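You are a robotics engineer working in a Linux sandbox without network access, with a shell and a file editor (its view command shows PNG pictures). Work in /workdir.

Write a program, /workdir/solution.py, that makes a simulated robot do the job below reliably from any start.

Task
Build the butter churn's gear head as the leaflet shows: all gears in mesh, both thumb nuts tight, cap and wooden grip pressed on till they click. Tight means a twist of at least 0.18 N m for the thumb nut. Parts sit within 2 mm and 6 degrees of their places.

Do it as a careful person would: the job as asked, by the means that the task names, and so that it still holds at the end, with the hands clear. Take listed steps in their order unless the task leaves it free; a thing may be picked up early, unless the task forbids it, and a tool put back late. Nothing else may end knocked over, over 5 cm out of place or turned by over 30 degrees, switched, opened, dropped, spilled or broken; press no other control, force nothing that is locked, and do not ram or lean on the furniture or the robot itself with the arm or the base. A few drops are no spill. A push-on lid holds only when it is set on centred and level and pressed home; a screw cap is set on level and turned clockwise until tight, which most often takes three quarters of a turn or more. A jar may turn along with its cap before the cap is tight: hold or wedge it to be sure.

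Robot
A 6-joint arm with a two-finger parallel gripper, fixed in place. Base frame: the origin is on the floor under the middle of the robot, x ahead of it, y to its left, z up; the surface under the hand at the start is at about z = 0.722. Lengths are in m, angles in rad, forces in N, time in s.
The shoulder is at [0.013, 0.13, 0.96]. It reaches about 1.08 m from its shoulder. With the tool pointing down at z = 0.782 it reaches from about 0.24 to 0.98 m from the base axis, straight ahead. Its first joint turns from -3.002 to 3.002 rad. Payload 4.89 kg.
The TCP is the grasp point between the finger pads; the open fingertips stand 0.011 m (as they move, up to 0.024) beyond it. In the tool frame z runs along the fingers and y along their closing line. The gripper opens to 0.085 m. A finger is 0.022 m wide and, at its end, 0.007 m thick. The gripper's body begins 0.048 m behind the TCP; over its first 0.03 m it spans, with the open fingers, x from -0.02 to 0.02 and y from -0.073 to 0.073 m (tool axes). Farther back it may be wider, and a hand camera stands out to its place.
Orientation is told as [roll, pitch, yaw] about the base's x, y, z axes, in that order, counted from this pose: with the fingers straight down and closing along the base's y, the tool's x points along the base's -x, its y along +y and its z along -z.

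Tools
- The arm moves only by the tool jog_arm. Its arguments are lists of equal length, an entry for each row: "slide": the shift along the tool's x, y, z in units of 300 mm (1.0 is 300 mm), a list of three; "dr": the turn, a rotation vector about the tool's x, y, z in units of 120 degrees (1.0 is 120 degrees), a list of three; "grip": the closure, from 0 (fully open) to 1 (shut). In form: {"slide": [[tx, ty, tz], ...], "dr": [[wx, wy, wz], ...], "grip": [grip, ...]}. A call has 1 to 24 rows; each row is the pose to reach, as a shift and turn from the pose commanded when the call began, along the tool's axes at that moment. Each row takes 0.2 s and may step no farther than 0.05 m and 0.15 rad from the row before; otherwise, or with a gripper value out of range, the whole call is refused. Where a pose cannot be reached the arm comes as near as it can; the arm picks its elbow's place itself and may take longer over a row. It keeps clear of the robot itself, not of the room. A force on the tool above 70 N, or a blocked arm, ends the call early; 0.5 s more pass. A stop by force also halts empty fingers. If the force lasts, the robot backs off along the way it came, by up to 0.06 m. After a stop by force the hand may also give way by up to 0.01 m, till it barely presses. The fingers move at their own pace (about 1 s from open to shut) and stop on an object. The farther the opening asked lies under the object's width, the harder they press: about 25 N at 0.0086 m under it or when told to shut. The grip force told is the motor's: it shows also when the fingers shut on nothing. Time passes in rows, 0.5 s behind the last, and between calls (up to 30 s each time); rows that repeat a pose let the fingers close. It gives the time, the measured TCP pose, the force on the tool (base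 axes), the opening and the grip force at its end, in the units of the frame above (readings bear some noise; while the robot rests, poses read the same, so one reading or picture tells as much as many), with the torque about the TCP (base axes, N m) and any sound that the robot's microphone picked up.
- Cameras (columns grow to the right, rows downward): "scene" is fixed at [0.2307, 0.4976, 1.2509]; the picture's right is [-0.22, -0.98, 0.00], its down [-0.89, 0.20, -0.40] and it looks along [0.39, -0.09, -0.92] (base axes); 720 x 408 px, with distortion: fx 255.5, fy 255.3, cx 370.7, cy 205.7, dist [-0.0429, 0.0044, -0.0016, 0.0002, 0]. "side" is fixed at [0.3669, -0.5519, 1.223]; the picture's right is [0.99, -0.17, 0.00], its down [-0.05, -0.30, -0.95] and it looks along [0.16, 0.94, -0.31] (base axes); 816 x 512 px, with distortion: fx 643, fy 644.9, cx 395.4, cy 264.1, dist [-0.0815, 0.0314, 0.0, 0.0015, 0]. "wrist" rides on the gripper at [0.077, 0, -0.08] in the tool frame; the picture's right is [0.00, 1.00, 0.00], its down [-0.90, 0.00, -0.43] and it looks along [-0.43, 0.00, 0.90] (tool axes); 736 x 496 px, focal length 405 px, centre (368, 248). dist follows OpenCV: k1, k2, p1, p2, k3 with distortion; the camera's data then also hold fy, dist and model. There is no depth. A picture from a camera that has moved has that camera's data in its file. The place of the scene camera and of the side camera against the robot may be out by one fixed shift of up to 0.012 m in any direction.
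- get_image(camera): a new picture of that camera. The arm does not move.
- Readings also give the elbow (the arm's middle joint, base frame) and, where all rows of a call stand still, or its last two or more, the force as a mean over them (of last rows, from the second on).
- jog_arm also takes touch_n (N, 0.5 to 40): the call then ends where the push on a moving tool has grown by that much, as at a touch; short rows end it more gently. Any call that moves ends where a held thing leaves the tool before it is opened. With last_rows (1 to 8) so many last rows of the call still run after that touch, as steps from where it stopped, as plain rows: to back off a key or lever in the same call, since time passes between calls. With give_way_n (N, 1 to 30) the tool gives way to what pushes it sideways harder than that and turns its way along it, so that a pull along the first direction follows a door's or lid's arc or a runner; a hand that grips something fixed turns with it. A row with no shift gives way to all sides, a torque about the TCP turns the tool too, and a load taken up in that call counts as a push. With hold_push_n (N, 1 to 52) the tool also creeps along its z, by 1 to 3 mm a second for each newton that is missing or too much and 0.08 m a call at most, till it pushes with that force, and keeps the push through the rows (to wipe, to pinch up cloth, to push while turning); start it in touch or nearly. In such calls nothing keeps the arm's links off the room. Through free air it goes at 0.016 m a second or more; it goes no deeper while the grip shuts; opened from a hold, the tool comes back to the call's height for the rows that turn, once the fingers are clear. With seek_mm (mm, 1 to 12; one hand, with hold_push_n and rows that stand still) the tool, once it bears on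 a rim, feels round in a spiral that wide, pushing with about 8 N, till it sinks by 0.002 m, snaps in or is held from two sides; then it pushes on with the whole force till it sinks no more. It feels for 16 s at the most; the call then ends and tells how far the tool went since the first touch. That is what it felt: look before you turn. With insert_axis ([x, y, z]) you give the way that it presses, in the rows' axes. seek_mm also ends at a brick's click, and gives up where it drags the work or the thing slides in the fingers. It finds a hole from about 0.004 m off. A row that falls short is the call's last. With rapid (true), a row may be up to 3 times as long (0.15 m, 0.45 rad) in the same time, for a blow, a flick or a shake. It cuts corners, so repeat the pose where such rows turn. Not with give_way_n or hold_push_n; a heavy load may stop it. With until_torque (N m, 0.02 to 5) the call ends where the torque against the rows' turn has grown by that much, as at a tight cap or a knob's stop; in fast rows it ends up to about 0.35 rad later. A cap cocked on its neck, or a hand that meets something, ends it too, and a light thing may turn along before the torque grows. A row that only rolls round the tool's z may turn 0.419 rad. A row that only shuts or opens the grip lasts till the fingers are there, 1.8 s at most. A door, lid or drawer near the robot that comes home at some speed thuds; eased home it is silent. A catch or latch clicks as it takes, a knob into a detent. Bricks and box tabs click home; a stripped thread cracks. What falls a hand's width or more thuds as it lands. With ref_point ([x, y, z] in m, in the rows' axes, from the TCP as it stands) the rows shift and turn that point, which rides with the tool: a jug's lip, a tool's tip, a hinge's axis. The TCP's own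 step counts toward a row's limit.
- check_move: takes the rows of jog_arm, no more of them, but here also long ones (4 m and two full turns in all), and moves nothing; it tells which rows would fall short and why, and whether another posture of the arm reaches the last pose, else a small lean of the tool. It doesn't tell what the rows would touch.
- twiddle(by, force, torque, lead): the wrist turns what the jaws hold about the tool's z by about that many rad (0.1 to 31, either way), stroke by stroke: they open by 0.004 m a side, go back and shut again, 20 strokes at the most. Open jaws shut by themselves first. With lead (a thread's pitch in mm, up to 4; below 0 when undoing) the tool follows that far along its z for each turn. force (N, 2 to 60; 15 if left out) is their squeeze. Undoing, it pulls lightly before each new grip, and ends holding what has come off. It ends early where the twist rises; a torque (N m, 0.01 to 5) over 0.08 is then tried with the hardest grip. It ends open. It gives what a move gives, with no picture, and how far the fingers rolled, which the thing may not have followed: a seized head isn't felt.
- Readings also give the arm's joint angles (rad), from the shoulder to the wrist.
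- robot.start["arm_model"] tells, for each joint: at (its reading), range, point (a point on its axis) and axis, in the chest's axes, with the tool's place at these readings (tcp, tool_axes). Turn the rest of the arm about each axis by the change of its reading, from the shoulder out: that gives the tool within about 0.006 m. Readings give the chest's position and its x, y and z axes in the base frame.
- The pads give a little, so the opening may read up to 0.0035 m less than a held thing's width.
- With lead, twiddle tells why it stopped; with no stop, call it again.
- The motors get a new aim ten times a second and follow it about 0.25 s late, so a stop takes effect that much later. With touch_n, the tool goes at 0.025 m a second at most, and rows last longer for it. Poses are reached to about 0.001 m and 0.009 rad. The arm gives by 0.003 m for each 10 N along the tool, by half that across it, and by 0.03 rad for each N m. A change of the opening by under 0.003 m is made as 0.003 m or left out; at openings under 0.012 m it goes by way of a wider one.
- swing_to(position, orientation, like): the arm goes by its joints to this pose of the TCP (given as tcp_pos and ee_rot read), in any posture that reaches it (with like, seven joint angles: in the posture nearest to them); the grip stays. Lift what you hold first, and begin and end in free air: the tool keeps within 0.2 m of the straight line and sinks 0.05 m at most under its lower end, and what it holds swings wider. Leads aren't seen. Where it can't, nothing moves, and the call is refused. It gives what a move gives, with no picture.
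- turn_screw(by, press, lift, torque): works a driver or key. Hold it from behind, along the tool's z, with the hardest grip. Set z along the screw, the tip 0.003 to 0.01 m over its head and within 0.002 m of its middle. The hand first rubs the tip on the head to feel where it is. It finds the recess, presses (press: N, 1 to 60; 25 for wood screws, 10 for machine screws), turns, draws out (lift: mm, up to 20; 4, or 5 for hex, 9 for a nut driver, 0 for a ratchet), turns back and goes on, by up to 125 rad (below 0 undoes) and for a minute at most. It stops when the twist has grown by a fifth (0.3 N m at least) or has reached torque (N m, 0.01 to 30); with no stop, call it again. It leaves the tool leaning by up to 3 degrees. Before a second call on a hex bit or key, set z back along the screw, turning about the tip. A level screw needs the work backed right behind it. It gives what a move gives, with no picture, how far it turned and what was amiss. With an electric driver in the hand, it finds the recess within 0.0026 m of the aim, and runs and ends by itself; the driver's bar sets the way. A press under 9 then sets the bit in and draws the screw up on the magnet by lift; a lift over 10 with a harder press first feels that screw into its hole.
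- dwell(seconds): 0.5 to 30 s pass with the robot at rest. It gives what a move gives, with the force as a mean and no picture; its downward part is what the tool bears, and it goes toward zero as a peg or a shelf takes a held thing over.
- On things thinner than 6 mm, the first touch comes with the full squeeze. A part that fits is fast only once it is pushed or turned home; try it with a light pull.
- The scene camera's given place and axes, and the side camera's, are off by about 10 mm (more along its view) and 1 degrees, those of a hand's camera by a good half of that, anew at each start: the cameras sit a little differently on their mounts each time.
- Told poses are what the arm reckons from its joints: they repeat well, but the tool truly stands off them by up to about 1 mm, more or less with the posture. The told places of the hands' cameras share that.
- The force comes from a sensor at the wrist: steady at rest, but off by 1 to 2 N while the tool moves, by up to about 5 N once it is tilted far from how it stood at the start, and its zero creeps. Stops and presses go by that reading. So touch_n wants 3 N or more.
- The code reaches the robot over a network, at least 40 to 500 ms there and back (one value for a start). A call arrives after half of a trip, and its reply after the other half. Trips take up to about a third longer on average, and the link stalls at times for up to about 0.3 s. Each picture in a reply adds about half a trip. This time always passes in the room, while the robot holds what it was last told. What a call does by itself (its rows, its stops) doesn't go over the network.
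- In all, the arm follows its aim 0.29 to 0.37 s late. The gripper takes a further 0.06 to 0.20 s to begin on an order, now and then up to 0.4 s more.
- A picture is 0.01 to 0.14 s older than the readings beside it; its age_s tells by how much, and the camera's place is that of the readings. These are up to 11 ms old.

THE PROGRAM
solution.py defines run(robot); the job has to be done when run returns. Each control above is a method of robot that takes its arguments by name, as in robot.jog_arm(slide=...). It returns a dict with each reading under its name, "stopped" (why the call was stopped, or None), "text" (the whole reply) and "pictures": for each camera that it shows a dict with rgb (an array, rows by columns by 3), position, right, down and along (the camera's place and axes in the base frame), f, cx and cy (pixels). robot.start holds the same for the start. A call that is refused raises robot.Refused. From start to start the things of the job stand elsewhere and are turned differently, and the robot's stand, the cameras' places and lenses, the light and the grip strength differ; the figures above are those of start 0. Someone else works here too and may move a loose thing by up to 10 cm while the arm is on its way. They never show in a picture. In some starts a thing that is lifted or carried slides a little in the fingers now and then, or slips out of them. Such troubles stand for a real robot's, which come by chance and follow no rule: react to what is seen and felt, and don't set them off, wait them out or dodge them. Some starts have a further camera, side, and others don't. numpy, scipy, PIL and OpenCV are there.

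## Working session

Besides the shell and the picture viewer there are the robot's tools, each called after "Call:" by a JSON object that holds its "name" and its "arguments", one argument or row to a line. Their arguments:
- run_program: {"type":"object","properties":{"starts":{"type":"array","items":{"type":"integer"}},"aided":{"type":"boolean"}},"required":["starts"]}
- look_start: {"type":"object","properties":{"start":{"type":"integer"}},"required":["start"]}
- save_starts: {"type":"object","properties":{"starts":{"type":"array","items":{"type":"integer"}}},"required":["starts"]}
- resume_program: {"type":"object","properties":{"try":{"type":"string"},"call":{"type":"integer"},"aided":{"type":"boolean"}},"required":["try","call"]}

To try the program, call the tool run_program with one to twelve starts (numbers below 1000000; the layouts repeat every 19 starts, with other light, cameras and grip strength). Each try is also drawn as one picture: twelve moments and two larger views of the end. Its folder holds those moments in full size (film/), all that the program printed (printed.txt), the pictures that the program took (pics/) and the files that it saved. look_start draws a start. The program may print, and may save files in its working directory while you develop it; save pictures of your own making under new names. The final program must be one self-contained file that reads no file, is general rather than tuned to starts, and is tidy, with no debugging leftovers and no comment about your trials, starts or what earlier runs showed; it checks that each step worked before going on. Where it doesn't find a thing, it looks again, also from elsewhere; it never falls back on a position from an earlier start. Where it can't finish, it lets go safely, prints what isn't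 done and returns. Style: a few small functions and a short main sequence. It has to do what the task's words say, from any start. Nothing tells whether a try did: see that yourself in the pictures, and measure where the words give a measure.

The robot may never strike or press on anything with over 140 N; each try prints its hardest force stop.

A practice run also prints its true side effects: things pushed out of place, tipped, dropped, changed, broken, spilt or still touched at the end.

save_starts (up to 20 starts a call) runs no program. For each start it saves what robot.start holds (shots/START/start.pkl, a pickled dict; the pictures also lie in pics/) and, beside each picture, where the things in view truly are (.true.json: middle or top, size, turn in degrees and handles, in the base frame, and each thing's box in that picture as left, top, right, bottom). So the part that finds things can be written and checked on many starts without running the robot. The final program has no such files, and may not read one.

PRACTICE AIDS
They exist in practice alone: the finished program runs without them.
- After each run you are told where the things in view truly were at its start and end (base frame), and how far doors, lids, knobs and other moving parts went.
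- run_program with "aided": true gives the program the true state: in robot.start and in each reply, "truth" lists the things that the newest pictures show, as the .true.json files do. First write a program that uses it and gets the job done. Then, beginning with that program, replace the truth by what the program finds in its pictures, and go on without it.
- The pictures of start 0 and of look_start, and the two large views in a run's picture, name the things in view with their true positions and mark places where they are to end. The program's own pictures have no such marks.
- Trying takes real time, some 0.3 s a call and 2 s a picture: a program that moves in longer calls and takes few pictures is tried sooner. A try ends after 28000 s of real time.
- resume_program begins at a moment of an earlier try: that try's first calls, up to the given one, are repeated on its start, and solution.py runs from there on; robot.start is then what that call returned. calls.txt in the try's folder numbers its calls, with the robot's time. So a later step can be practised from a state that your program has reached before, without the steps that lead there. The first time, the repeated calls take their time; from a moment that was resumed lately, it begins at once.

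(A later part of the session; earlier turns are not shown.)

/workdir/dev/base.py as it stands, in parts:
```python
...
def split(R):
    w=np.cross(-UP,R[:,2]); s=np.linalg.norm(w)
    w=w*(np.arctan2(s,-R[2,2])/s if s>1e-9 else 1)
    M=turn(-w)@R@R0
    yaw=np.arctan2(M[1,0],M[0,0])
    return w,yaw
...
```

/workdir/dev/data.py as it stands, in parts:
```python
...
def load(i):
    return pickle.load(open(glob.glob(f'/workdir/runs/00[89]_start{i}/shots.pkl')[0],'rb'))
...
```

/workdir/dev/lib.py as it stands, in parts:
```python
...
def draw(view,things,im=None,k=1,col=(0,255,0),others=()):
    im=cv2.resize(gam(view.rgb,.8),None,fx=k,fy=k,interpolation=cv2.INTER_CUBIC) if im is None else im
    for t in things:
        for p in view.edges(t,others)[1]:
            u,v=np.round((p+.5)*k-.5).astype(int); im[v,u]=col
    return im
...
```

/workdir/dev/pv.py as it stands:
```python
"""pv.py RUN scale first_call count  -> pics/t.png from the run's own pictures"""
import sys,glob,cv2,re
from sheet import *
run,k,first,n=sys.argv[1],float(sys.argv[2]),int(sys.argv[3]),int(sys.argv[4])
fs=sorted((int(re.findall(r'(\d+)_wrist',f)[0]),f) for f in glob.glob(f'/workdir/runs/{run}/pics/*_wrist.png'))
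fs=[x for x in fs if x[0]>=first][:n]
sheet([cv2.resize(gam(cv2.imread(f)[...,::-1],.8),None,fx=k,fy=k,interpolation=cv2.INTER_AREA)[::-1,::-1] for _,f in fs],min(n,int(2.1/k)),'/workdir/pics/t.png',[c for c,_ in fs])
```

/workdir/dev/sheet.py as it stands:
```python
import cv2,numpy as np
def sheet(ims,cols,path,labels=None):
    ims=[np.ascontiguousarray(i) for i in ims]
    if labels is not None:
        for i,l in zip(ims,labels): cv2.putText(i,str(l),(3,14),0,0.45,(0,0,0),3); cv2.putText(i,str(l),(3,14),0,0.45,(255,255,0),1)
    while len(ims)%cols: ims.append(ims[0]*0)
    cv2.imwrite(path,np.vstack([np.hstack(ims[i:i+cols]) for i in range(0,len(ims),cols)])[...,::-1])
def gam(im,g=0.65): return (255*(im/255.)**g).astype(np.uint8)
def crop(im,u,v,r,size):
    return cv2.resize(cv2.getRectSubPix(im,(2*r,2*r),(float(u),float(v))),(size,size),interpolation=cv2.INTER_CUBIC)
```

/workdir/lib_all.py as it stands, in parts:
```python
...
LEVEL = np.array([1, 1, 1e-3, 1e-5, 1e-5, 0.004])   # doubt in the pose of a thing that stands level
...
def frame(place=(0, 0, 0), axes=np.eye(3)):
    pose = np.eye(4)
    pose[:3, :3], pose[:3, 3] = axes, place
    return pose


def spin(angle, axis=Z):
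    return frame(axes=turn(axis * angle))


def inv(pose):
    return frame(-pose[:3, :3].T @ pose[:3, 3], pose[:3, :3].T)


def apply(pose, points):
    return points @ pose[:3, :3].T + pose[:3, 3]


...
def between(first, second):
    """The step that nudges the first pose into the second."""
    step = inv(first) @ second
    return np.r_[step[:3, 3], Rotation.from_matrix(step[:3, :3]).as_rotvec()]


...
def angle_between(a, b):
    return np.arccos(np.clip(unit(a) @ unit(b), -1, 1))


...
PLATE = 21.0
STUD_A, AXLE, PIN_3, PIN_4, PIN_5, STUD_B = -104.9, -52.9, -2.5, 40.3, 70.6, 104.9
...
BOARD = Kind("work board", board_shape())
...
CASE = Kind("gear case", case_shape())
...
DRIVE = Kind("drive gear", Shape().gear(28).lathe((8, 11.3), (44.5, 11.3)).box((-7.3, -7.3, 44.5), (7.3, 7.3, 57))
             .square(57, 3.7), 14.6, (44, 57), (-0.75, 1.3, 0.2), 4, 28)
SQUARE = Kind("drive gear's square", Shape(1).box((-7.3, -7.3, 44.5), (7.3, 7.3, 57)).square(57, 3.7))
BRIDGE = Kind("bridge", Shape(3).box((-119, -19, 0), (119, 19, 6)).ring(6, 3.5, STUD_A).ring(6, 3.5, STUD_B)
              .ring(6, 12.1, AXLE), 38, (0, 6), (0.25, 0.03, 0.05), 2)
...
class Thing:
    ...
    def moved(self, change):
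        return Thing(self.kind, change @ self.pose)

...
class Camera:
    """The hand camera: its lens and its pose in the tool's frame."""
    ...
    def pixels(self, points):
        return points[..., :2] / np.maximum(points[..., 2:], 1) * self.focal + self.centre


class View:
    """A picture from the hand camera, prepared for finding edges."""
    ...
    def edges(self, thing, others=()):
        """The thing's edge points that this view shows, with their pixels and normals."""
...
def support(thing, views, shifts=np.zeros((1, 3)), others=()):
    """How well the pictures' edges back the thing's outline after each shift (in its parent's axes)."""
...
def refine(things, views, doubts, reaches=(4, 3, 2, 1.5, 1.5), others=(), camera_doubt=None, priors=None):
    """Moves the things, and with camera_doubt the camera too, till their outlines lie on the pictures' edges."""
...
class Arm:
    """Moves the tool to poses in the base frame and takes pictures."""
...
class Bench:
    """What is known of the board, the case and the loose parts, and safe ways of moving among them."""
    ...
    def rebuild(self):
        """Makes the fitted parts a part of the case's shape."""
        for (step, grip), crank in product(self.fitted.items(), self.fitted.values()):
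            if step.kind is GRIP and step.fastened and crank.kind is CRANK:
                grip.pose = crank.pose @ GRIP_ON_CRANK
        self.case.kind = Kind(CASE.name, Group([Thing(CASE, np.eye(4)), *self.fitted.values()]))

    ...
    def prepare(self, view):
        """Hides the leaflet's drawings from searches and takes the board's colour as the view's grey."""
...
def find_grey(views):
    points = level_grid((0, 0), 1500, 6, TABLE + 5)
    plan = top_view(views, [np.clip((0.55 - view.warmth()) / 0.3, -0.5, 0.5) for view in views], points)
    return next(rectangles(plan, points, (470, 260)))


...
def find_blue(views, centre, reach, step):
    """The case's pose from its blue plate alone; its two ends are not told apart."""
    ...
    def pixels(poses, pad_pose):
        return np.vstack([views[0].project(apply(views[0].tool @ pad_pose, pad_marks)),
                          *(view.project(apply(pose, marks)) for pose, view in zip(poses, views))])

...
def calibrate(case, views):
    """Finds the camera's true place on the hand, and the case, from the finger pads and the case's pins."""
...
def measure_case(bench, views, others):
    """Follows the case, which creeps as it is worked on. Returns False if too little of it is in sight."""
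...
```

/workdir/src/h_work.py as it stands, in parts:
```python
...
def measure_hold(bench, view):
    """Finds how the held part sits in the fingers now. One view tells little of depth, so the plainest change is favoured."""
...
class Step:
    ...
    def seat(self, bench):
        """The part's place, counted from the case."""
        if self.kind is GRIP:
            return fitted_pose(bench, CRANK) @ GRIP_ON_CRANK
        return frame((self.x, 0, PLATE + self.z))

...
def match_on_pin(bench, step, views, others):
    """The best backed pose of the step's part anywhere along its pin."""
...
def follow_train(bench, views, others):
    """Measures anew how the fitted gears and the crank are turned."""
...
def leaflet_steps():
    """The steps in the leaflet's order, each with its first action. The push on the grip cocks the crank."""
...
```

View /workdir/pics/t.png

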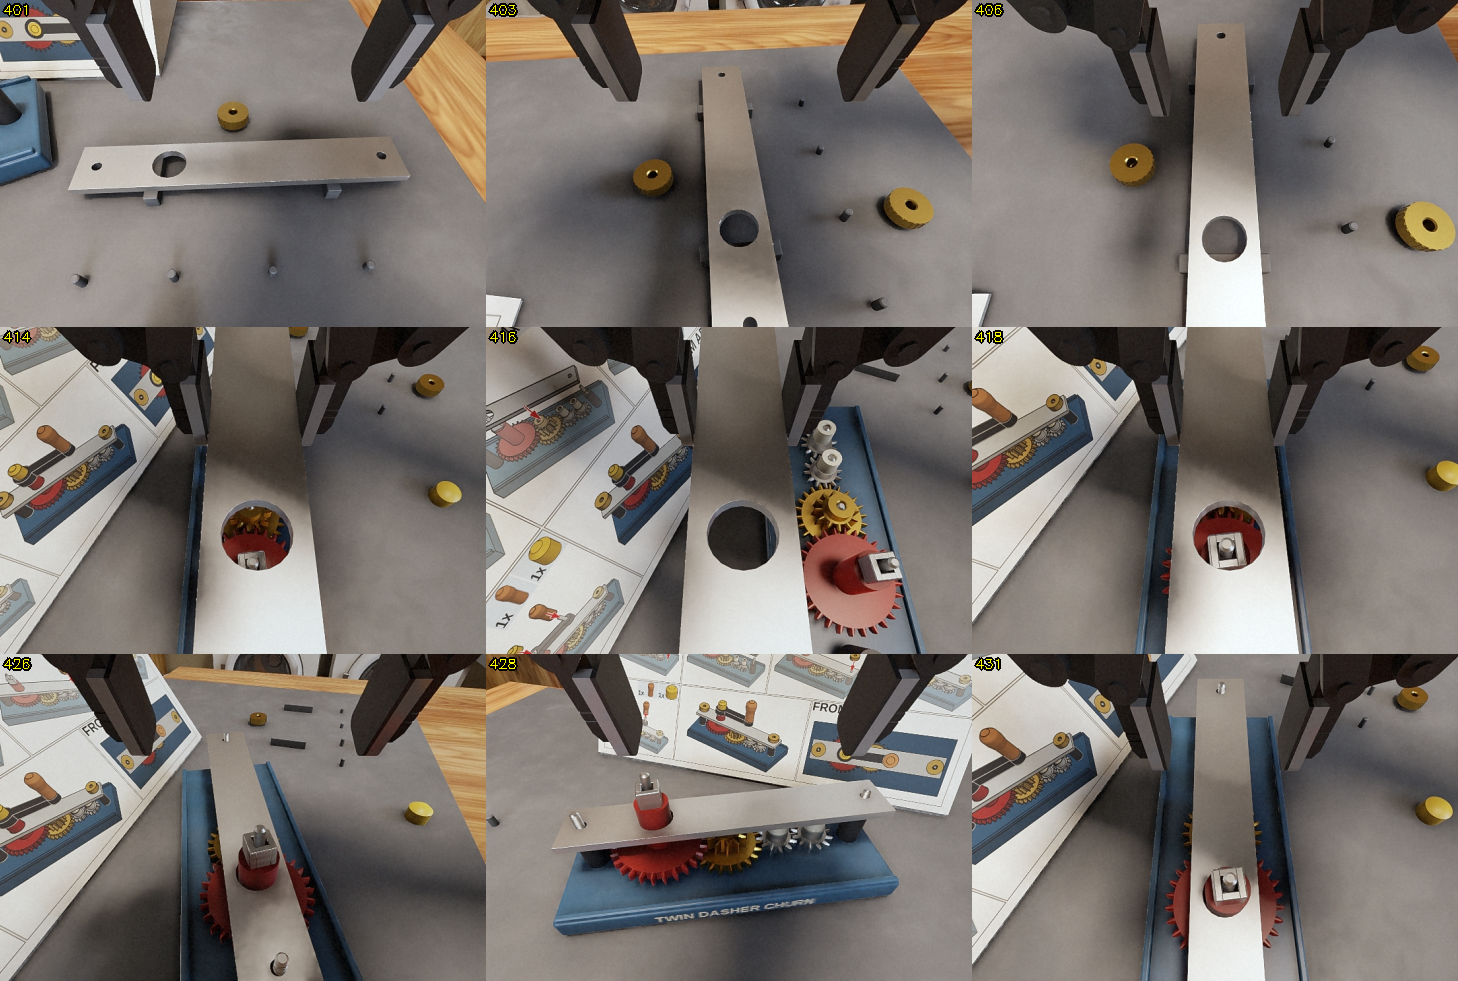

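```bash
cd /workdir; ./py dev/pv.py 041_start1017 0.66 432 9; ls runs/041_start1017/pics | grep wrist.png | sed -n 110,135p | tr '\n' ' '; grep -n get_image runs/041_start1017/calls.txt | sed -n 109,134p | cut -d: -f2 | cut -d' ' -f1,2 | tr '\n' ';'
```

```text
1199_wrist.png 1201_wrist.png 1206_wrist.png 1208_wrist.png 1211_wrist.png 1213_wrist.png 1215_wrist.png 1218_wrist.png 121_wrist.png 1220_wrist.png 1223_wrist.png 1225_wrist.png 1228_wrist.png 1231_wrist.png 1233_wrist.png 1236_wrist.png 1238_wrist.png 123_wrist.png 1242_wrist.png 1244_wrist.png 1247_wrist.png 1249_wrist.png 1251_wrist.png 1254_wrist.png 1256_wrist.png 1258_wrist.png 361 768.6;364 774.1;371 785.4;373 787.5;375 790.0;383 807.2;385 811.9;388 819.2;395 829.0;398 832.2;400 834.7;408 850.4;410 855.1;414 863.0;417 866.5;420 870.0;423 873.4;425 875.8;428 879.2;430 881.5;433 885.2;436 888.9;439 892.5;442 896.2;445 899.8;448 934.6;
```

View /workdir/pics/t.png

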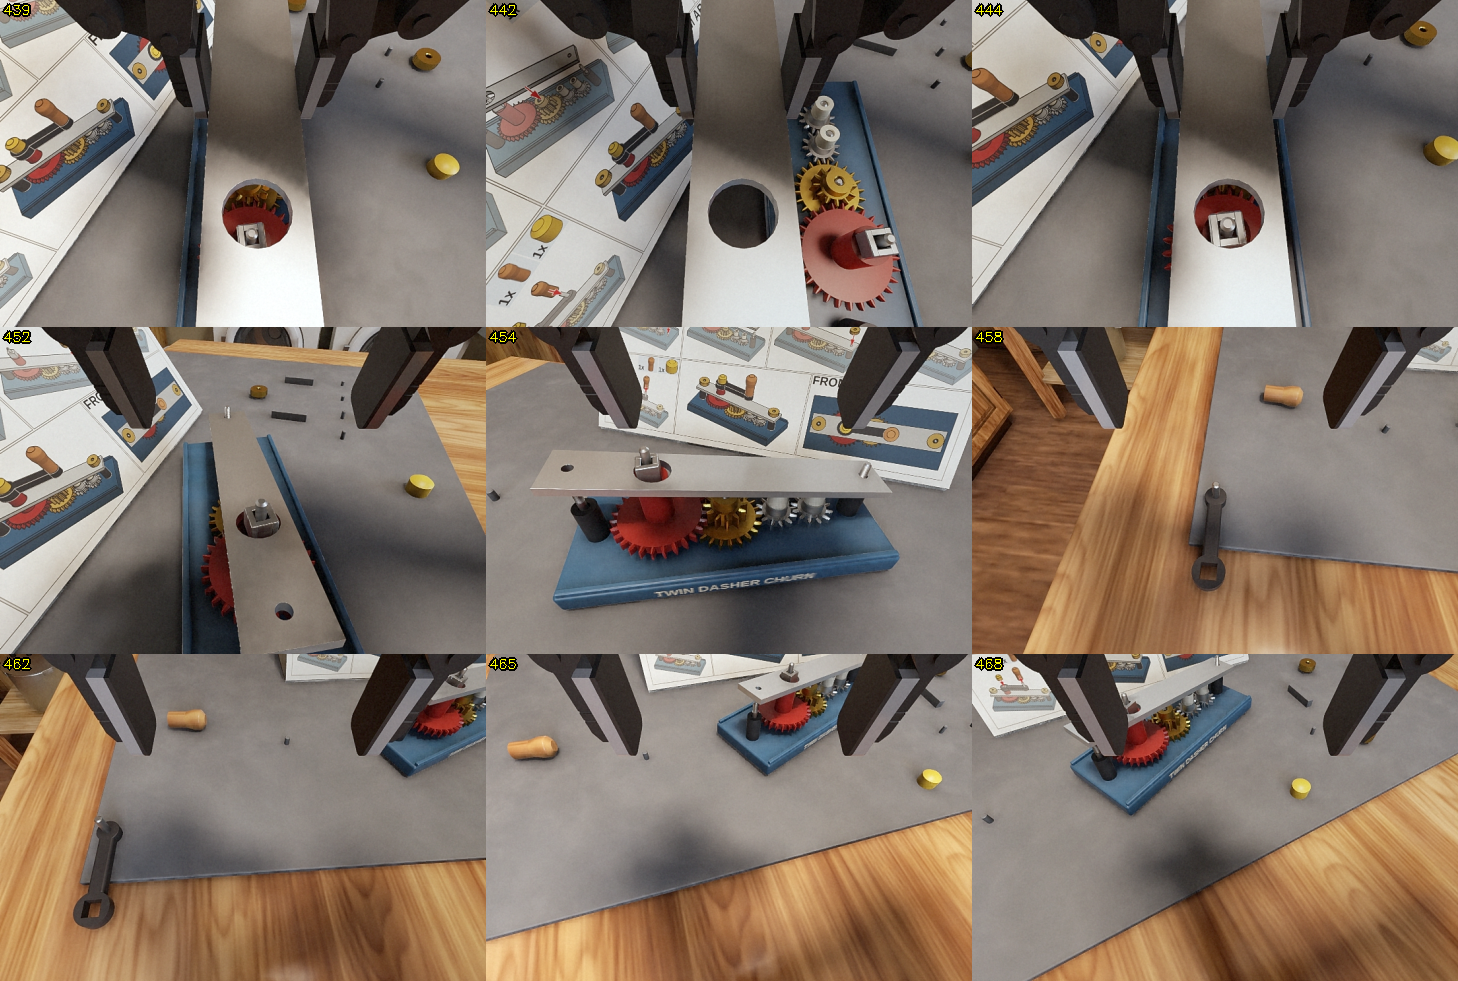

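```bash
cd /workdir; cat > dev/rp.py <<'E'
"""views from an unaided run's own pictures"""
from lib import *
import json,re
CAM=frame((77,0,-80),np.c_[[0,1,0],[-.9,0,-.43],[-.43,0,.9]])
class Replay:
    def __init__(s,run):
        s.run=run; s.ids=sorted(int(re.findall(r'(\d+)_wrist',f)[0]) for f in glob.glob(f'/workdir/runs/{run}/pics/*_wrist.png'))
        told=shots_told(); p=s.pic(s.ids[0]); s.cam=Camera.__new__(Camera); s.cam.pose=s.cam.told=told; s.cam.focal,s.cam.centre=p['f'],np.array([p['cx'],p['cy']])
    def pic(s,i): return json.load(open(f'/workdir/runs/{s.run}/pics/{i:03d}_wrist.json'))
    def tool(s,i):
        p=s.pic(i); l,_,r=np.linalg.svd(np.c_[p['right'],p['down'],p['along']]); return frame(1000*np.array(p['position']),l@r)@inv(s.cam.told)
    def view(s,i,opening=85.3): return View(cv2.imread(f'/workdir/runs/{s.run}/pics/{i:03d}_wrist.png')[...,::-1].copy(),s.cam,s.tool(i),opening)
    def bench(s):
        arm=Arm.__new__(Arm); arm.camera=s.cam; arm.opening=85; b=Bench(arm)
        n=next(k for k,i in enumerate(s.ids) if k>0 and abs(s.tool(i)[2,3]-1130)>8); V=[s.view(i) for i in s.ids[1:n]]
        fit,pose=find_grey(V); b.board=Thing(BOARD,frame(-5*Z)@pose@spin(np.pi*(pose[:2,1]@pose[:2,3]<0))); refine([b.board],V,[LEVEL*8],(8,5,3,2)); V=[b.prepare(v) for v in V]
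        b.case=Thing(CASE,find_blue(V,b.board.middle,600,4)); print('cal',calibrate(b.case,[b.prepare(s.view(i,60)) for i in s.ids[n:n+6]]),between(s.cam.told,s.cam.pose)*[1,1,1,57,57,57]); return b
def shots_told(): return pickle.load(open(sorted(glob.glob('/workdir/runs/039*/state_*.pkl'))[0],'rb'))['told']
def fit_up_to(b,kind):
    for st,_ in leaflet_steps():
        if st.kind is kind: b.rebuild(); return st
        b.fitted[st]=Thing(st.kind,st.seat(b))
E
cat > dev/n1.py <<'E'
from rp import *
R=Replay('041_start1017'); b=R.bench(); st=fit_up_to(b,BRIDGE); D=np.array([1,1,1,57.3,57.3,57.3]); ims=[]
V=[b.prepare(R.view(i)) for i in (395,397)] if 395 in R.ids else None
print([i for i in R.ids if 380<i<460])
for ids in ((426,428),(452,454)):
    V=[b.prepare(R.view(i)) for i in ids]; others=[Thing(BRIDGE,b.case.pose@st.seat(b))]; c0=b.case.pose
    measure_case(b,V,others); follow_train(b,V,others); print('case',between(c0,b.case.pose)*D)
    p=match_on_pin(b,st,V,[b.case]); print(between(b.case.pose@st.seat(b),p.pose)*D,support(p,V,others=[b.case]))
    ims+=[draw(v,[p],k=2,others=[b.case])[::-1,::-1][250:900,100:1350] for v in V]
sheet([cv2.resize(i,None,fx=.75,fy=.75,interpolation=cv2.INTER_AREA) for i in ims],2,'pics/t.png')
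E
./py dev/n1.py
```

```text
cal 0.5871667127746815 [ 4.65 -2.87  2.16 -0.11 -0.1   0.25]
[387, 389, 396, 398, 401, 403, 406, 414, 416, 418, 426, 428, 431, 439, 442, 444, 452, 454, 458]
case [ 0.26 -0.07 -0.37  0.02  0.02  0.07]
[ 0.52  0.99  2.46 -0.46 -1.41  0.06] [0.63]
case [0.11 0.1  0.1  0.05 0.01 0.05]
[-0.34  0.87 26.89 -1.    0.1  -0.04] [0.23]
```

View /workdir/pics/t.png

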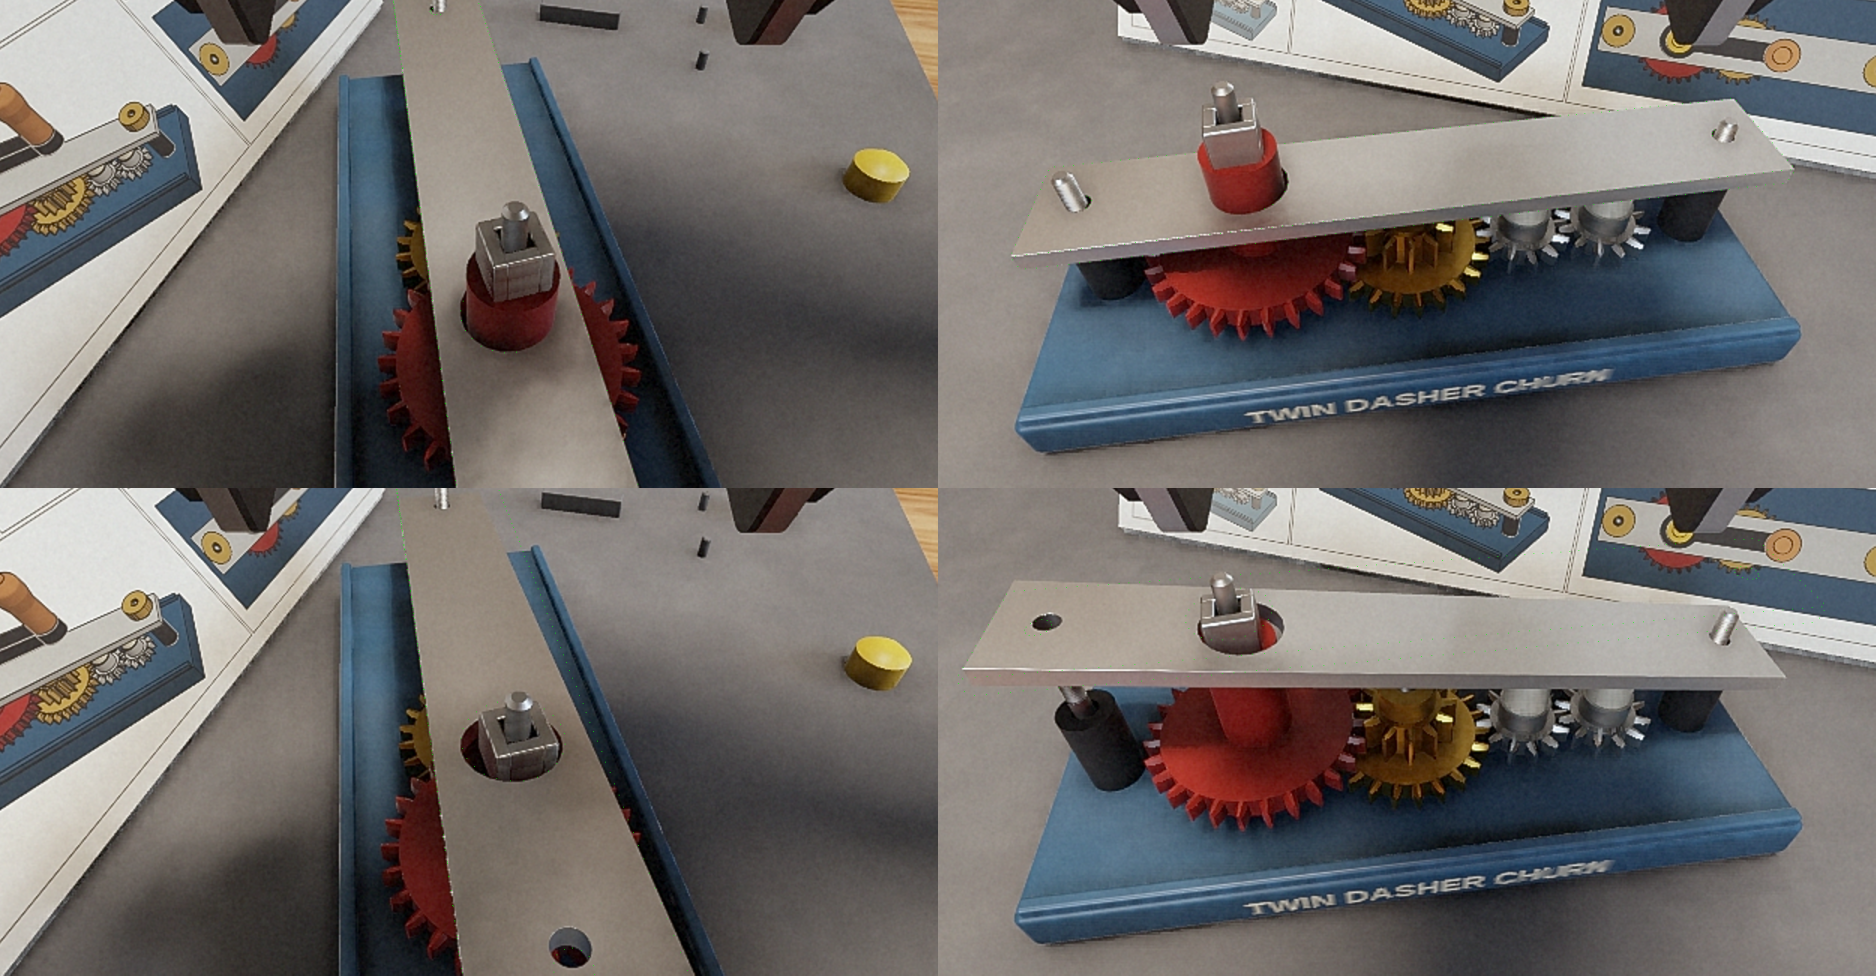

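```bash
cd /workdir; cat > dev/n2.py <<'E'
from rp import *
R=Replay('041_start1017'); b=R.bench(); st=fit_up_to(b,BRIDGE); D=np.array([1,1,1,57.3,57.3,57.3])
V=[b.prepare(R.view(i)) for i in (396,398)]; measure_case(b,V,[]); follow_train(b,V,[]); base=b.case.pose; b.arm.opening=38
for ids in ((414,416,418),(439,442,444)):
    V=[b.prepare(R.view(i,38)) for i in ids]; b.case.pose=base
    b.held=Thing(BRIDGE,inv(V[2].tool)@base@st.seat(b)@frame(Z*(st.lead+9)),True)
    for v in V:
        h=b.held.pose; measure_hold(b,v); r=measure_case(b,[v],[b.held]); print('hold',between(h,b.held.pose)*D,'%.2f'%support(b.held,[v])[0],'case',r,between(base,b.case.pose)*D,len(v.edges(b.case,[b.held])[0]))
    print(' aim error vs case',between(b.case.pose@st.seat(b),V[2].tool@b.held.pose)*D)
    drive=next(p for p in b.fitted.values() if p.kind is DRIVE).moved(b.case.pose); sq=Thing(SQUARE,drive.pose); refine([sq],[V[2]],[[2,2,.01,1e-4,1e-4,.05]],(3,2,1.5,1.5),[b.held])
    print(' square vs case',(sq.pose-drive.pose)[:3,3]@b.case.pose[:3,:3],support(sq,[V[2]],others=[b.held]),len(V[2].edges(sq,[b.held])[0]))
    print(' hole vs square',apply(inv(b.case.pose),apply(V[2].tool@b.held.pose,AXLE*X))-apply(inv(b.case.pose),sq.pose[:3,3]))
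E
./py dev/n2.py; grep -h "inspect.*bridge" runs/0[23]*/log.txt | sed -E 's/.*inspect \[([^]]*)\].* (s [0-9.]+).*/\1 \2/' | awk '{printf "%s,%s,%s p%s %s | ", $1,$2,$3,$5,$8} END{print NR}'
```

```text
cal 0.5871667127746815 [ 4.65 -2.87  2.16 -0.11 -0.1   0.25]
hold [-0.29 -0.07 -0.68  0.09 -0.21  0.04] 0.69 case False [0. 0. 0. 0. 0. 0.] 0
hold [-0.37  0.   -0.06 -0.01  0.02  0.01] 0.77 case True [-0.35  0.23 -0.21 -0.05 -0.09  0.2 ] 961
hold [-0.05 -0.    0.02 -0.04  0.02 -0.01] 0.76 case False [-0.35  0.23 -0.21 -0.05 -0.09  0.2 ] 25
 aim error vs case [-0.19 -0.4  54.69  0.1  -0.08 -0.16]
 square vs case [0. 0. 0.] [0.] 0
 hole vs square [-0.19 -0.26 75.62]
hold [ 0.21 -0.01  0.09  0.04 -0.89 -0.17] 0.76 case False [0. 0. 0. 0. 0. 0.] 4
hold [ 0.06  0.02  0.03  0.07 -0.03  0.02] 0.77 case True [-0.36  0.41 -0.23 -0.05 -0.09  0.18] 963
hold [-0.03 -0.02  0.06  0.04 -0.04 -0.03] 0.80 case False [-0.36  0.41 -0.23 -0.05 -0.09  0.18] 31
 aim error vs case [ 0.76 -0.51 55.61  0.19 -0.88 -0.36]
 square vs case [0. 0. 0.] [0.] 0
 hole vs square [ 0.77 -0.18 75.8 ]
0.64,-0.37,-0.41 p0.02 0.86 | -0.16,-0.22,-0.25 p-0.05 0.86 | -0.06,0.22,-0.36 p0.02 0.85 | -0.45,-1.06,-0.16 p-0.23 0.80 | -0.64,-0.41,0.09 p0.3 0.68 | 0.43,0.49,-0.42 p0.05 0.82 | -0.43,-0.14,-0.67 p-0.09 0.81 | -0.09,0.37,-0.41 p0. 0.75 | -0.12,0.56,-0.32 p0.12 0.63 | -0.06,-1.04,0.37 p-0.1 0.77 | -0.08,-0.17,-0.23 p0.1 0.85 | 0.54,-0.43,-0.29 p0.06 0.74 | 0.73,-0.39,0.02 p-0.15 0.77 | 0.36,0.76,-0.02 p0.14 0.45 | 1.47,-0.37,-0.87 p0.28 0.69 | -0.18,0.39,0.1 p0.31 0.72 | 0.31,0.81,-0.4 p0.07 0.62 | 0.22,0.63,-0.06 p0.16 0.68 | 0.42,0.45,3.48 p-1.49 0.61 | 0.39,0.13,-0.1 p-0.34 0.69 | 0.26,0.11,-0.3 p-0.07 0.81 | 0.57,0.97,-0.16 p0.04 0.42 | 0.49,0.09,-0.16 p-0.14 0.73 | 0.77,0.21,5.88 p-0.09 0.69 | 0.71,-0.33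,0.08 p-0.05 0.72 | -0.53,0.17,-0.34 p-0.13 0.83 | 0.5,0.59,2.9 p1.44 0.85 | 0.62,0.27,-0.25 p-0.15 0.86 | -0.28,0.14,-0.54 p-0.21 0.80 | 0.07,-0.04,0.09 p-0.09 0.73 | -0.72,0.31,-0.03 p0.02 0.73 | -0.22,0.17,0.32 p0.05 0.68 | 0.45,0.15,-0.22 p-0.16 0.82 | -0.65,0.76,0.38 p0.09 0.77 | 0.33,0.57,-0.23 p-0.14 0.85 | -0.62,-0.02,-0.45 p-0.11 0.82 | -0.29,0.25,-0.54 p-0.13 0.76 | -0.41,0.31,-0.29 p-0.05 0.82 | 38
```

```bash
cd /workdir; for f in $(grep -l "inspect.*bridge" runs/0[23]*/log.txt); do awk '/===== bridge/{c=1;s=""} /===== thumb/{if(c&&n>1)print FILENAME s; c=0;n=0} c&&/STOP|inspect|let go/{s=s"\n"$0} c&&/inspect/{n++}' $f; done | sed -E 's/the force on the tool changed by as much as was asked; the commanded pose now li?e?s? /touch/; s/ +/ /g; s/\[ /[/g' | cut -c1-140
cat > dev/n3.py <<'E'
from rp import *
R=Replay('041_start1017'); b=R.bench(); ims=[]; c=[]
for i in R.ids:
    if i>400: break
    t=R.tool(i)@R.cam.pose
    for x in (STUD_A,STUD_B):
        p=apply(b.case.pose,np.array([x,0,PLATE+40])); q=apply(inv(t),p); px=R.cam.pixels(q)
        if 40<px[0]<700 and 40<px[1]<400 and q[2]>0: c.append((q[2]/max(np.sin(angle_between(t[:3,3]-p,Z)),.1)**1.5,i,px))
for _,i,px in sorted(c,key=lambda r:r[0])[:12]:
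    u,w=px.astype(int); ims.append(cv2.resize(gam(R.view(i).rgb,.8)[w-40:w+40,u-25:u+25][::-1,::-1],None,fx=5,fy=5,interpolation=cv2.INTER_CUBIC))
sheet(ims,6,'pics/t.png')
E
./py dev/n3.py
```

```text
runs/022_start58/log.txt
 656.7 STOP call 344 stopped in row 11: touch p [563.1 352. 804.1] F [0.3 -0.1 0.3] w 38.1
 662.2 STOP call 345 stopped in row 4: it sank and bears again, or is held from two sides; the commanded pose is now the p [562.3 353.3 804.
 663.6 STOP call 346 stopped in row 4: touch p [562.6 353.4 804.1] F [0.3 0.4 1.6] w 38.1
 682.0 STOP call 348 stopped in row 3: touch p [559.8 347.1 802.9] F [1.3 -2.4 1.3] w 38.1
 700.3 STOP call 350 stopped in row 3: touch p [555.4 344.8 802.2] F [-0.8 -0.3 2.6] w 38.1
 705.8 STOP call 351 stopped in row 4: it sank and bears again, or is held from two sides; the commanded pose is now the p [555.3 346.5 802.
 705.8 let go F [0.3 0.1 -0.4] p [555.3 346.5 802.1]
 721.6 TROUBLE in inspect the case is not where it was call 359 shot 106
 746.8 inspect [-0.45 -1.06 -0.16 0.44 -0.23 -0.3 ] bridge [555.1 346.1 785.1] tilt 1.2 yaw -142 ERR [0.1 0.1 0.1] truetilt 1 yaw -142 s 0.8
runs/028_start105/log.txt
 825.7 STOP call 377 stopped in row 11: touch p [565.6 556.5 804.6] F [1.2 0.6 0.9] w 38.1
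 825.7 let go F [1.2 0.6 0.9] p [565.6 556.5 804.6]
 838.6 inspect [0.42 0.45 3.48 -0.88 -1.49 -0.28] bridge [566.2 556.3 790.6] tilt 1.6 yaw -21 ERR [0.2 0.3 0.6] truetilt 2 yaw -21 s 0.61 sh
 871.6 STOP call 401 stopped in row 23: touch p [566.7 556.2 823.7] F [0.2 -0.5 1.3] w 38.1
 878.0 STOP call 402 stopped in row 4: it sank and bears again, or is held from two sides; the commanded pose is now the p [564.8 555.4 801.
 879.2 let go F [-0.1 -0.2 1.5] p [565.9 556.3 802.7]
 892.1 inspect [0.39 0.13 -0.1 0.09 -0.34 -0.15] bridge [566. 555.9 786.9] tilt 0.3 yaw -21 ERR [-0. -0.1 -0.1] truetilt 0 yaw -21 s 0.69 sh
runs/028_start99/log.txt
 621.6 STOP call 311 stopped in row 6: the held thing left the tool; the commanded pose is now the measured one p [892. 269.7 820.7] F [-0.3
 648.9 inspect NONE s 0.15 shot 93
 690.2 STOP call 343 stopped in row 10: touch p [641.6 479.8 807. ] F [0.2 0.2 0.1] w 37.9
 690.2 let go F [0.2 0.2 0.1] p [641.6 479.8 807. ]
 704.1 inspect [0.77 0.21 5.88 -1.31 -0.09 -0. ] bridge [641.7 479.7 793.4] tilt 0.9 yaw -52 ERR [0.7 -0.3 0.4] truetilt 1 yaw -52 s 0.69 sh
 738.2 let go F [-0.1 -0.1 -1.3] p [641. 479.8 802.4]
 751.8 inspect [0.71 -0.33 0.08 -0.17 -0.05 -0.04] bridge [641.2 479.5 787.7] tilt 0.1 yaw -52 ERR [0.2 0.5 0.7] truetilt 0 yaw -52 s 0.72 s
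runs/035_start126/log.txt
 705.8 let go F [-0.2 0. 4.8] p [607.3 443.3 801.8]
 718.5 inspect [0.5 0.59 2.9 -1. 1.44 -0.1 ] bridge [609.4 445.8 788. ] tilt 1.4 yaw 55 ERR [0.4 -0.2 0. ] truetilt 1 yaw 54 s 0.85 shot 102
 750.9 let go F [0.3 -0.1 -1.1] p [609.7 445.7 800.4]
 763.4 inspect [0.62 0.27 -0.25 0.04 -0.15 -0.02] bridge [609.7 445.8 784.8] tilt 1.2 yaw 55 ERR [0.7 -0.2 -0.2] truetilt 1 yaw 55 s 0.86 sh
runs/036_start133/log.txt
1629.7 inspect NONE s 0.11 shot 210
1679.4 let go F [0.3 -0.9 -0.9] p [600.6 403.1 799.6]
1692.8 inspect [0.45 0.15 -0.22 -0.3 -0.16 0.08] bridge [601. 402.7 785.6] tilt 1.5 yaw -149 ERR [-0. 0.7 0.6] truetilt 1 yaw -149 s 0.82 sh
runs/036_start135/log.txt
1326.0 STOP call 638 HEARD thud p [763.6 273.7 893.3] F [-0.2 0.3 -0.3] w 44.1
1356.0 inspect NONE s 0.07 shot 199
1411.2 let go F [-0.2 0.1 -1.3] p [588.6 421.3 801.8]
1423.8 inspect [-0.65 0.76 0.38 -0.35 0.09 -0.18] bridge [588.4 421. 787.3] tilt 0.4 yaw 141 ERR [-0.6 0. 0.3] truetilt 0 yaw 142 s 0.77 sho
runs/036_start140/log.txt
1255.7 STOP call 602 HEARD thud p [765.4 302. 890.5] F [-0.2 0. -0.3] w 44.0
1284.6 inspect NONE s 0.12 shot 187
1359.4 let go F [0.2 0.5 -1.5] p [507.3 413.2 801.3]
1371.9 inspect [0.33 0.57 -0.23 0.08 -0.14 0.04] bridge [507.4 413. 786.2] tilt 1.3 yaw -158 ERR [0.4 -0. 1.2] truetilt 1 yaw -158 s 0.85 sh
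runs/036_start141/log.txt
1442.4 STOP call 565 HEARD thud p [567.3 429. 893. ] F [0.1 0.7 -1.1] w 44.0
1478.7 inspect NONE s 0.11 shot 178
1549.7 let go F [0.2 1.1 -2.4] p [502.7 467.6 808.4]
1565.7 inspect [-0.62 -0.02 -0.45 -0.33 -0.11 0.15] bridge [502.6 467.3 786.9] tilt 0.3 yaw -122 ERR [0.6 0.3 -0.1] truetilt 0 yaw -122 s 0.
runs/037_start194/log.txt
1309.0 STOP call 518 stopped in row 6: the held thing left the tool; the commanded pose is now the measured one p [890.7 270.3 819. ] F [0.1
1339.3 inspect NONE s 0.10 shot 160
1399.0 inspect NONE s 0.28 shot 167
1446.2 let go F [0. -0.1 -1.2] p [638.9 481.2 801.6]
1459.1 inspect [-0.29 0.25 -0.54 -0.05 -0.13 -0.02] bridge [639.4 480.9 785.4] tilt 0.1 yaw -52 ERR [-0.6 0.9 -1.6] truetilt 0 yaw -52 s 0.7
runs/037_start201/log.txt
1176.2 STOP call 513 HEARD thud p [580.2 325.1 890.1] F [0. 0.5 -0.1] w 44.4
1210.0 inspect NONE s 0.15 shot 160
1265.6 let go F [-1. -0.7 2.7] p [452.1 391.1 803.8]
1278.5 inspect [-0.41 0.31 -0.29 0.11 -0.05 -0.06] bridge [452.8 391.4 785.1] tilt 1.0 yaw -131 ERR [-0.2 -0.6 0.1] truetilt 1 yaw -131 s 0.
cal 0.5871667127746815 [ 4.65 -2.87  2.16 -0.11 -0.1   0.25]
```

View /workdir/pics/t.png

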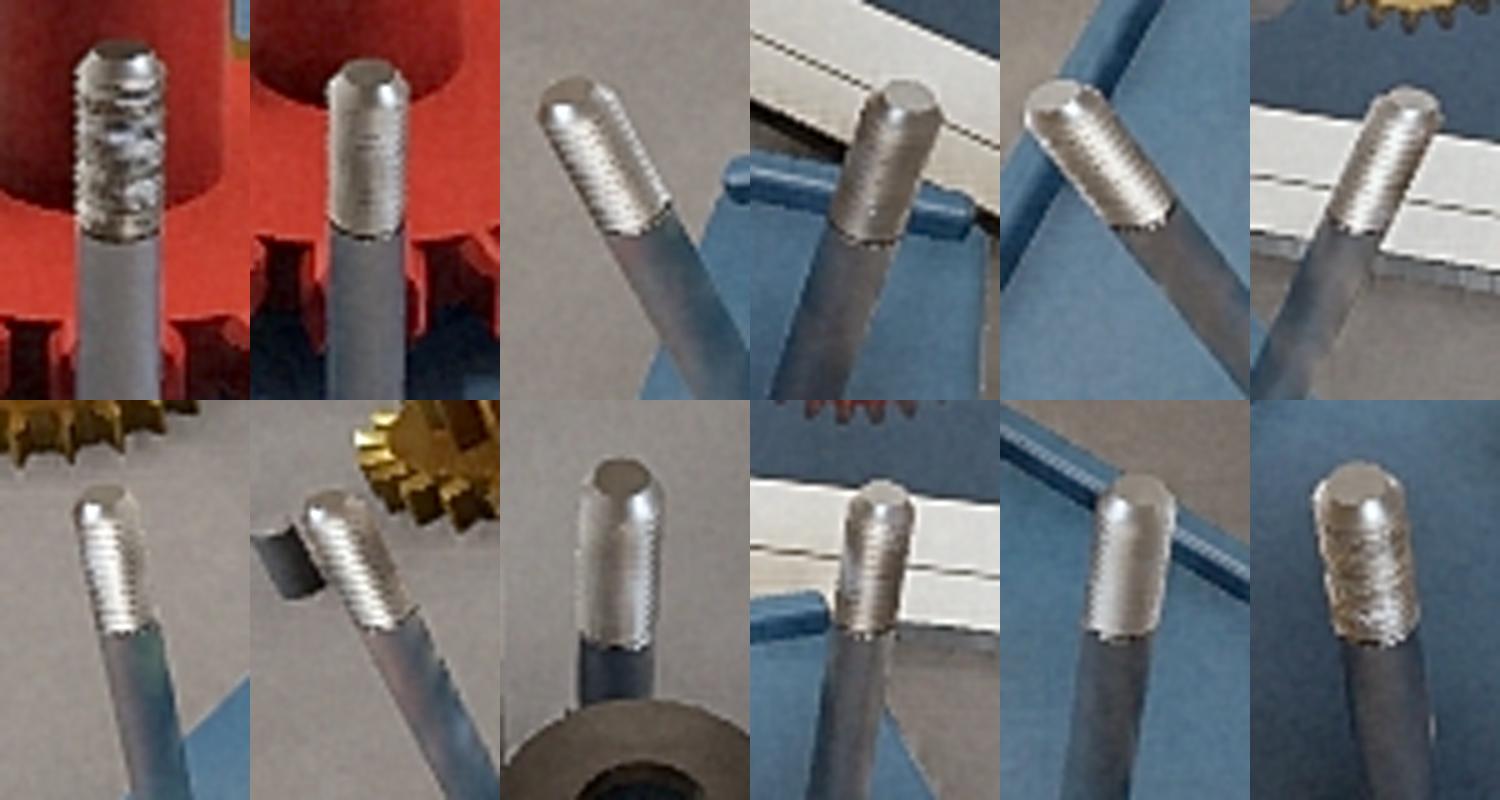

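```bash
cd /workdir; cat dev/resume.py; awk '$2>1330' runs/041_start1018/calls.txt | sed 's/ s jog_arm/j/; s/ s get_image/I/; s/ s twiddle/T/' | awk '{printf "%s ", $1":"$2}' | cut -c1-1900; ./py - <<'E'
import glob,re
ids=sorted(int(re.findall(r'(\d+)_wrist',f)[0]) for f in glob.glob('runs/041_start1018/pics/*_wrist.png'))
calls=[int(l.split()[0]) for l in open('runs/041_start1018/calls.txt') if 'get_image' in l]
print('\n',[(i,c) for i,c in zip(ids[1:],calls) if c>520])
E
```

```text
# ======== resume harness
def resumed(robot,run,call):
    st=_pk.load(open(f'/workdir/runs/{run}/state_{call}.pkl','rb'))
    if 'gripper_width' not in robot.start or 'tcp_pos' not in robot.start:
        r=robot.jog_arm(slide=[[0,0,0]],dr=[[0,0,0]],grip=[st['closure']]); r['pictures']=robot.start['pictures']; robot.start=r
    arm=Arm(robot); arm.camera.pose,arm.camera.told,arm.closure=st['cam'],st['told'],st['closure']
    bench=Bench(arm); bench.board,bench.case,bench.grey=Thing(BOARD,st['board']),Thing(CASE,st['case']),st['grey']
    bench.parts=[Thing(KINDS[n],p) for n,p in st['parts']]; steps=leaflet_steps()
    for (n,p),x in zip(st['fitted'],st['xs']):
        s=next(s for s,_ in steps if s.kind.name==n and abs(s.x-x)<.1); bench.fitted[s]=Thing(s.kind,p); s.fastened=bool(s.rest)
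    bench.rebuild(); STATE['n']=call
    k=next((k for k,(s,_) in enumerate(steps) if s not in bench.fitted),len(steps))
    return bench,steps[max(k-(steps[k-1][0].kind is CRANK),0):]
def brief(bench,step):
    if step not in bench.fitted: return 'NONE'
    T=[t for t in STATE['truth'] or [] if t['name']==step.kind.name]
    return '%s true %s'%(np.round(between(step.seat(bench),bench.fitted[step].pose)[2:]*_deg[2:],1),T and (round(T[0]['centre'][2]*1000),T[0]['tilt'],T[0]['yaw']))
480:1369.1T 481:1381.5T 482:1382.8j 483:1384.8j 484:1386.8j 485:1389.2j 486:1389.4I 487:1394.6j 488:1394.8I 489:1397.7j 490:1399.9j 491:1400.1I 492:1404.9j 493:1405.1I 494:1415.0j 495:1418.2j 496:1419.5j 497:1419.7I 498:1424.0j 499:1424.3I 500:1431.1j 501:1432.9j 502:1433.1I 503:1434.9j 504:1436.1j 505:1438.6j 506:1440.2j 507:1442.2j 508:1445.8j 509:1447.0j 510:1447.2I 511:1451.2j 512:1451.4I 513:1454.8j 514:1458.0j 515:1459.6j 516:1461.1j 517:1462.5j 518:1464.0j 519:1465.5j 520:1467.0j 521:1468.5j 522:1469.9j 523:1471.9j 524:1473.3j 525:1474.7j 526:1475.0I 527:1477.3j 528:1480.2j 529:1481.4j 530:1482.6j 531:1483.8j 532:1487.1j 533:1487.3I 534:1491.7j 535:1491.9I 536:1506.7j 537:1512.0j 538:1513.6j 539:1515.7j 540:1517.7j 541:1521.5j 542:1521.7I 543:1526.5j 544:1526.7I 545:1540.3j 546:1542.9j 547:1543.1I 548:1547.5j 549:1547.7I 550:1554.5j 551:1556.3j 552:1556.5I 553:1558.3j 554:1559.5j 555:1561.7j 556:1563.5j 557:1565.6j 558:1568.6j 559:1568.8I 560:1572.8j 561:1573.0I 562:1575.1j 563:1579.8j 564:1580.0I 565:1581.9j 566:1583.7j 567:1585.5j 568:1587.1j 569:1589.1j 570:1591.2j 571:1594.8j 572:1595.0I 573:1599.8j 574:1600.0I 575:1610.5j 576:1613.0j 577:1613.2I 578:1617.5j 579:1617.8I 580:1623.5j 581:1625.3j 582:1625.5I 583:1627.1j 584:1628.3j 585:1630.5j 586:1632.4j 587:1634.4j 588:1639.9j 589:1640.1I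 590:1642.6j 591:1642.8I 592:1644.7j 593:1649.3j 594:1650.8j 595:1652.8j 596:1654.8j 597:1658.2j 598:1658.4I 599:1663.2j 600:1663.4I 601:1670.2j 602:1673.6j 603:1677.1j 604:1679.5j 605:1682.0j 606:1684.4j 607:1686.8j 608:1690.2j 609:1692.6j 610:1696.0j 611:1696.2I 612:1701.0j 613:1701.2I 614:1708.9j 615:1710.8j 616:1711.0I 617:1712.8j 618:1713.9j 619:1716.4j 620:1718.0j 621:1723.6j 622:1725.3j 623:1727.3j 624:1729.2j 625:1731.0j 626:1733.0j 627:1735.0j 628:1738.6j 629:1738.8I 630:1743.5j 631:1743.8I 632:1753.9j 633:1757.3j 634:1758.6j 635:1758.8I 636:1763.1j 637:1763.3I 638:

 [(580, 526), (587, 533), (589, 535), (597, 542), (599, 544), (602, 547), (604, 549), (607, 552), (614, 559), (616, 561), (619, 564), (627, 572), (629, 574), (633, 577), (635, 579), (638, 582), (645, 589), (647, 591), (654, 598), (656, 600), (668, 611), (670, 613), (673, 616), (686, 629), (688, 631), (692, 635), (694, 637), (697, 640), (707, 649), (709, 651), (716, 658), (719, 661), (729, 671), (731, 673), (735, 677), (737, 679), (740, 682), (742, 684)]
```

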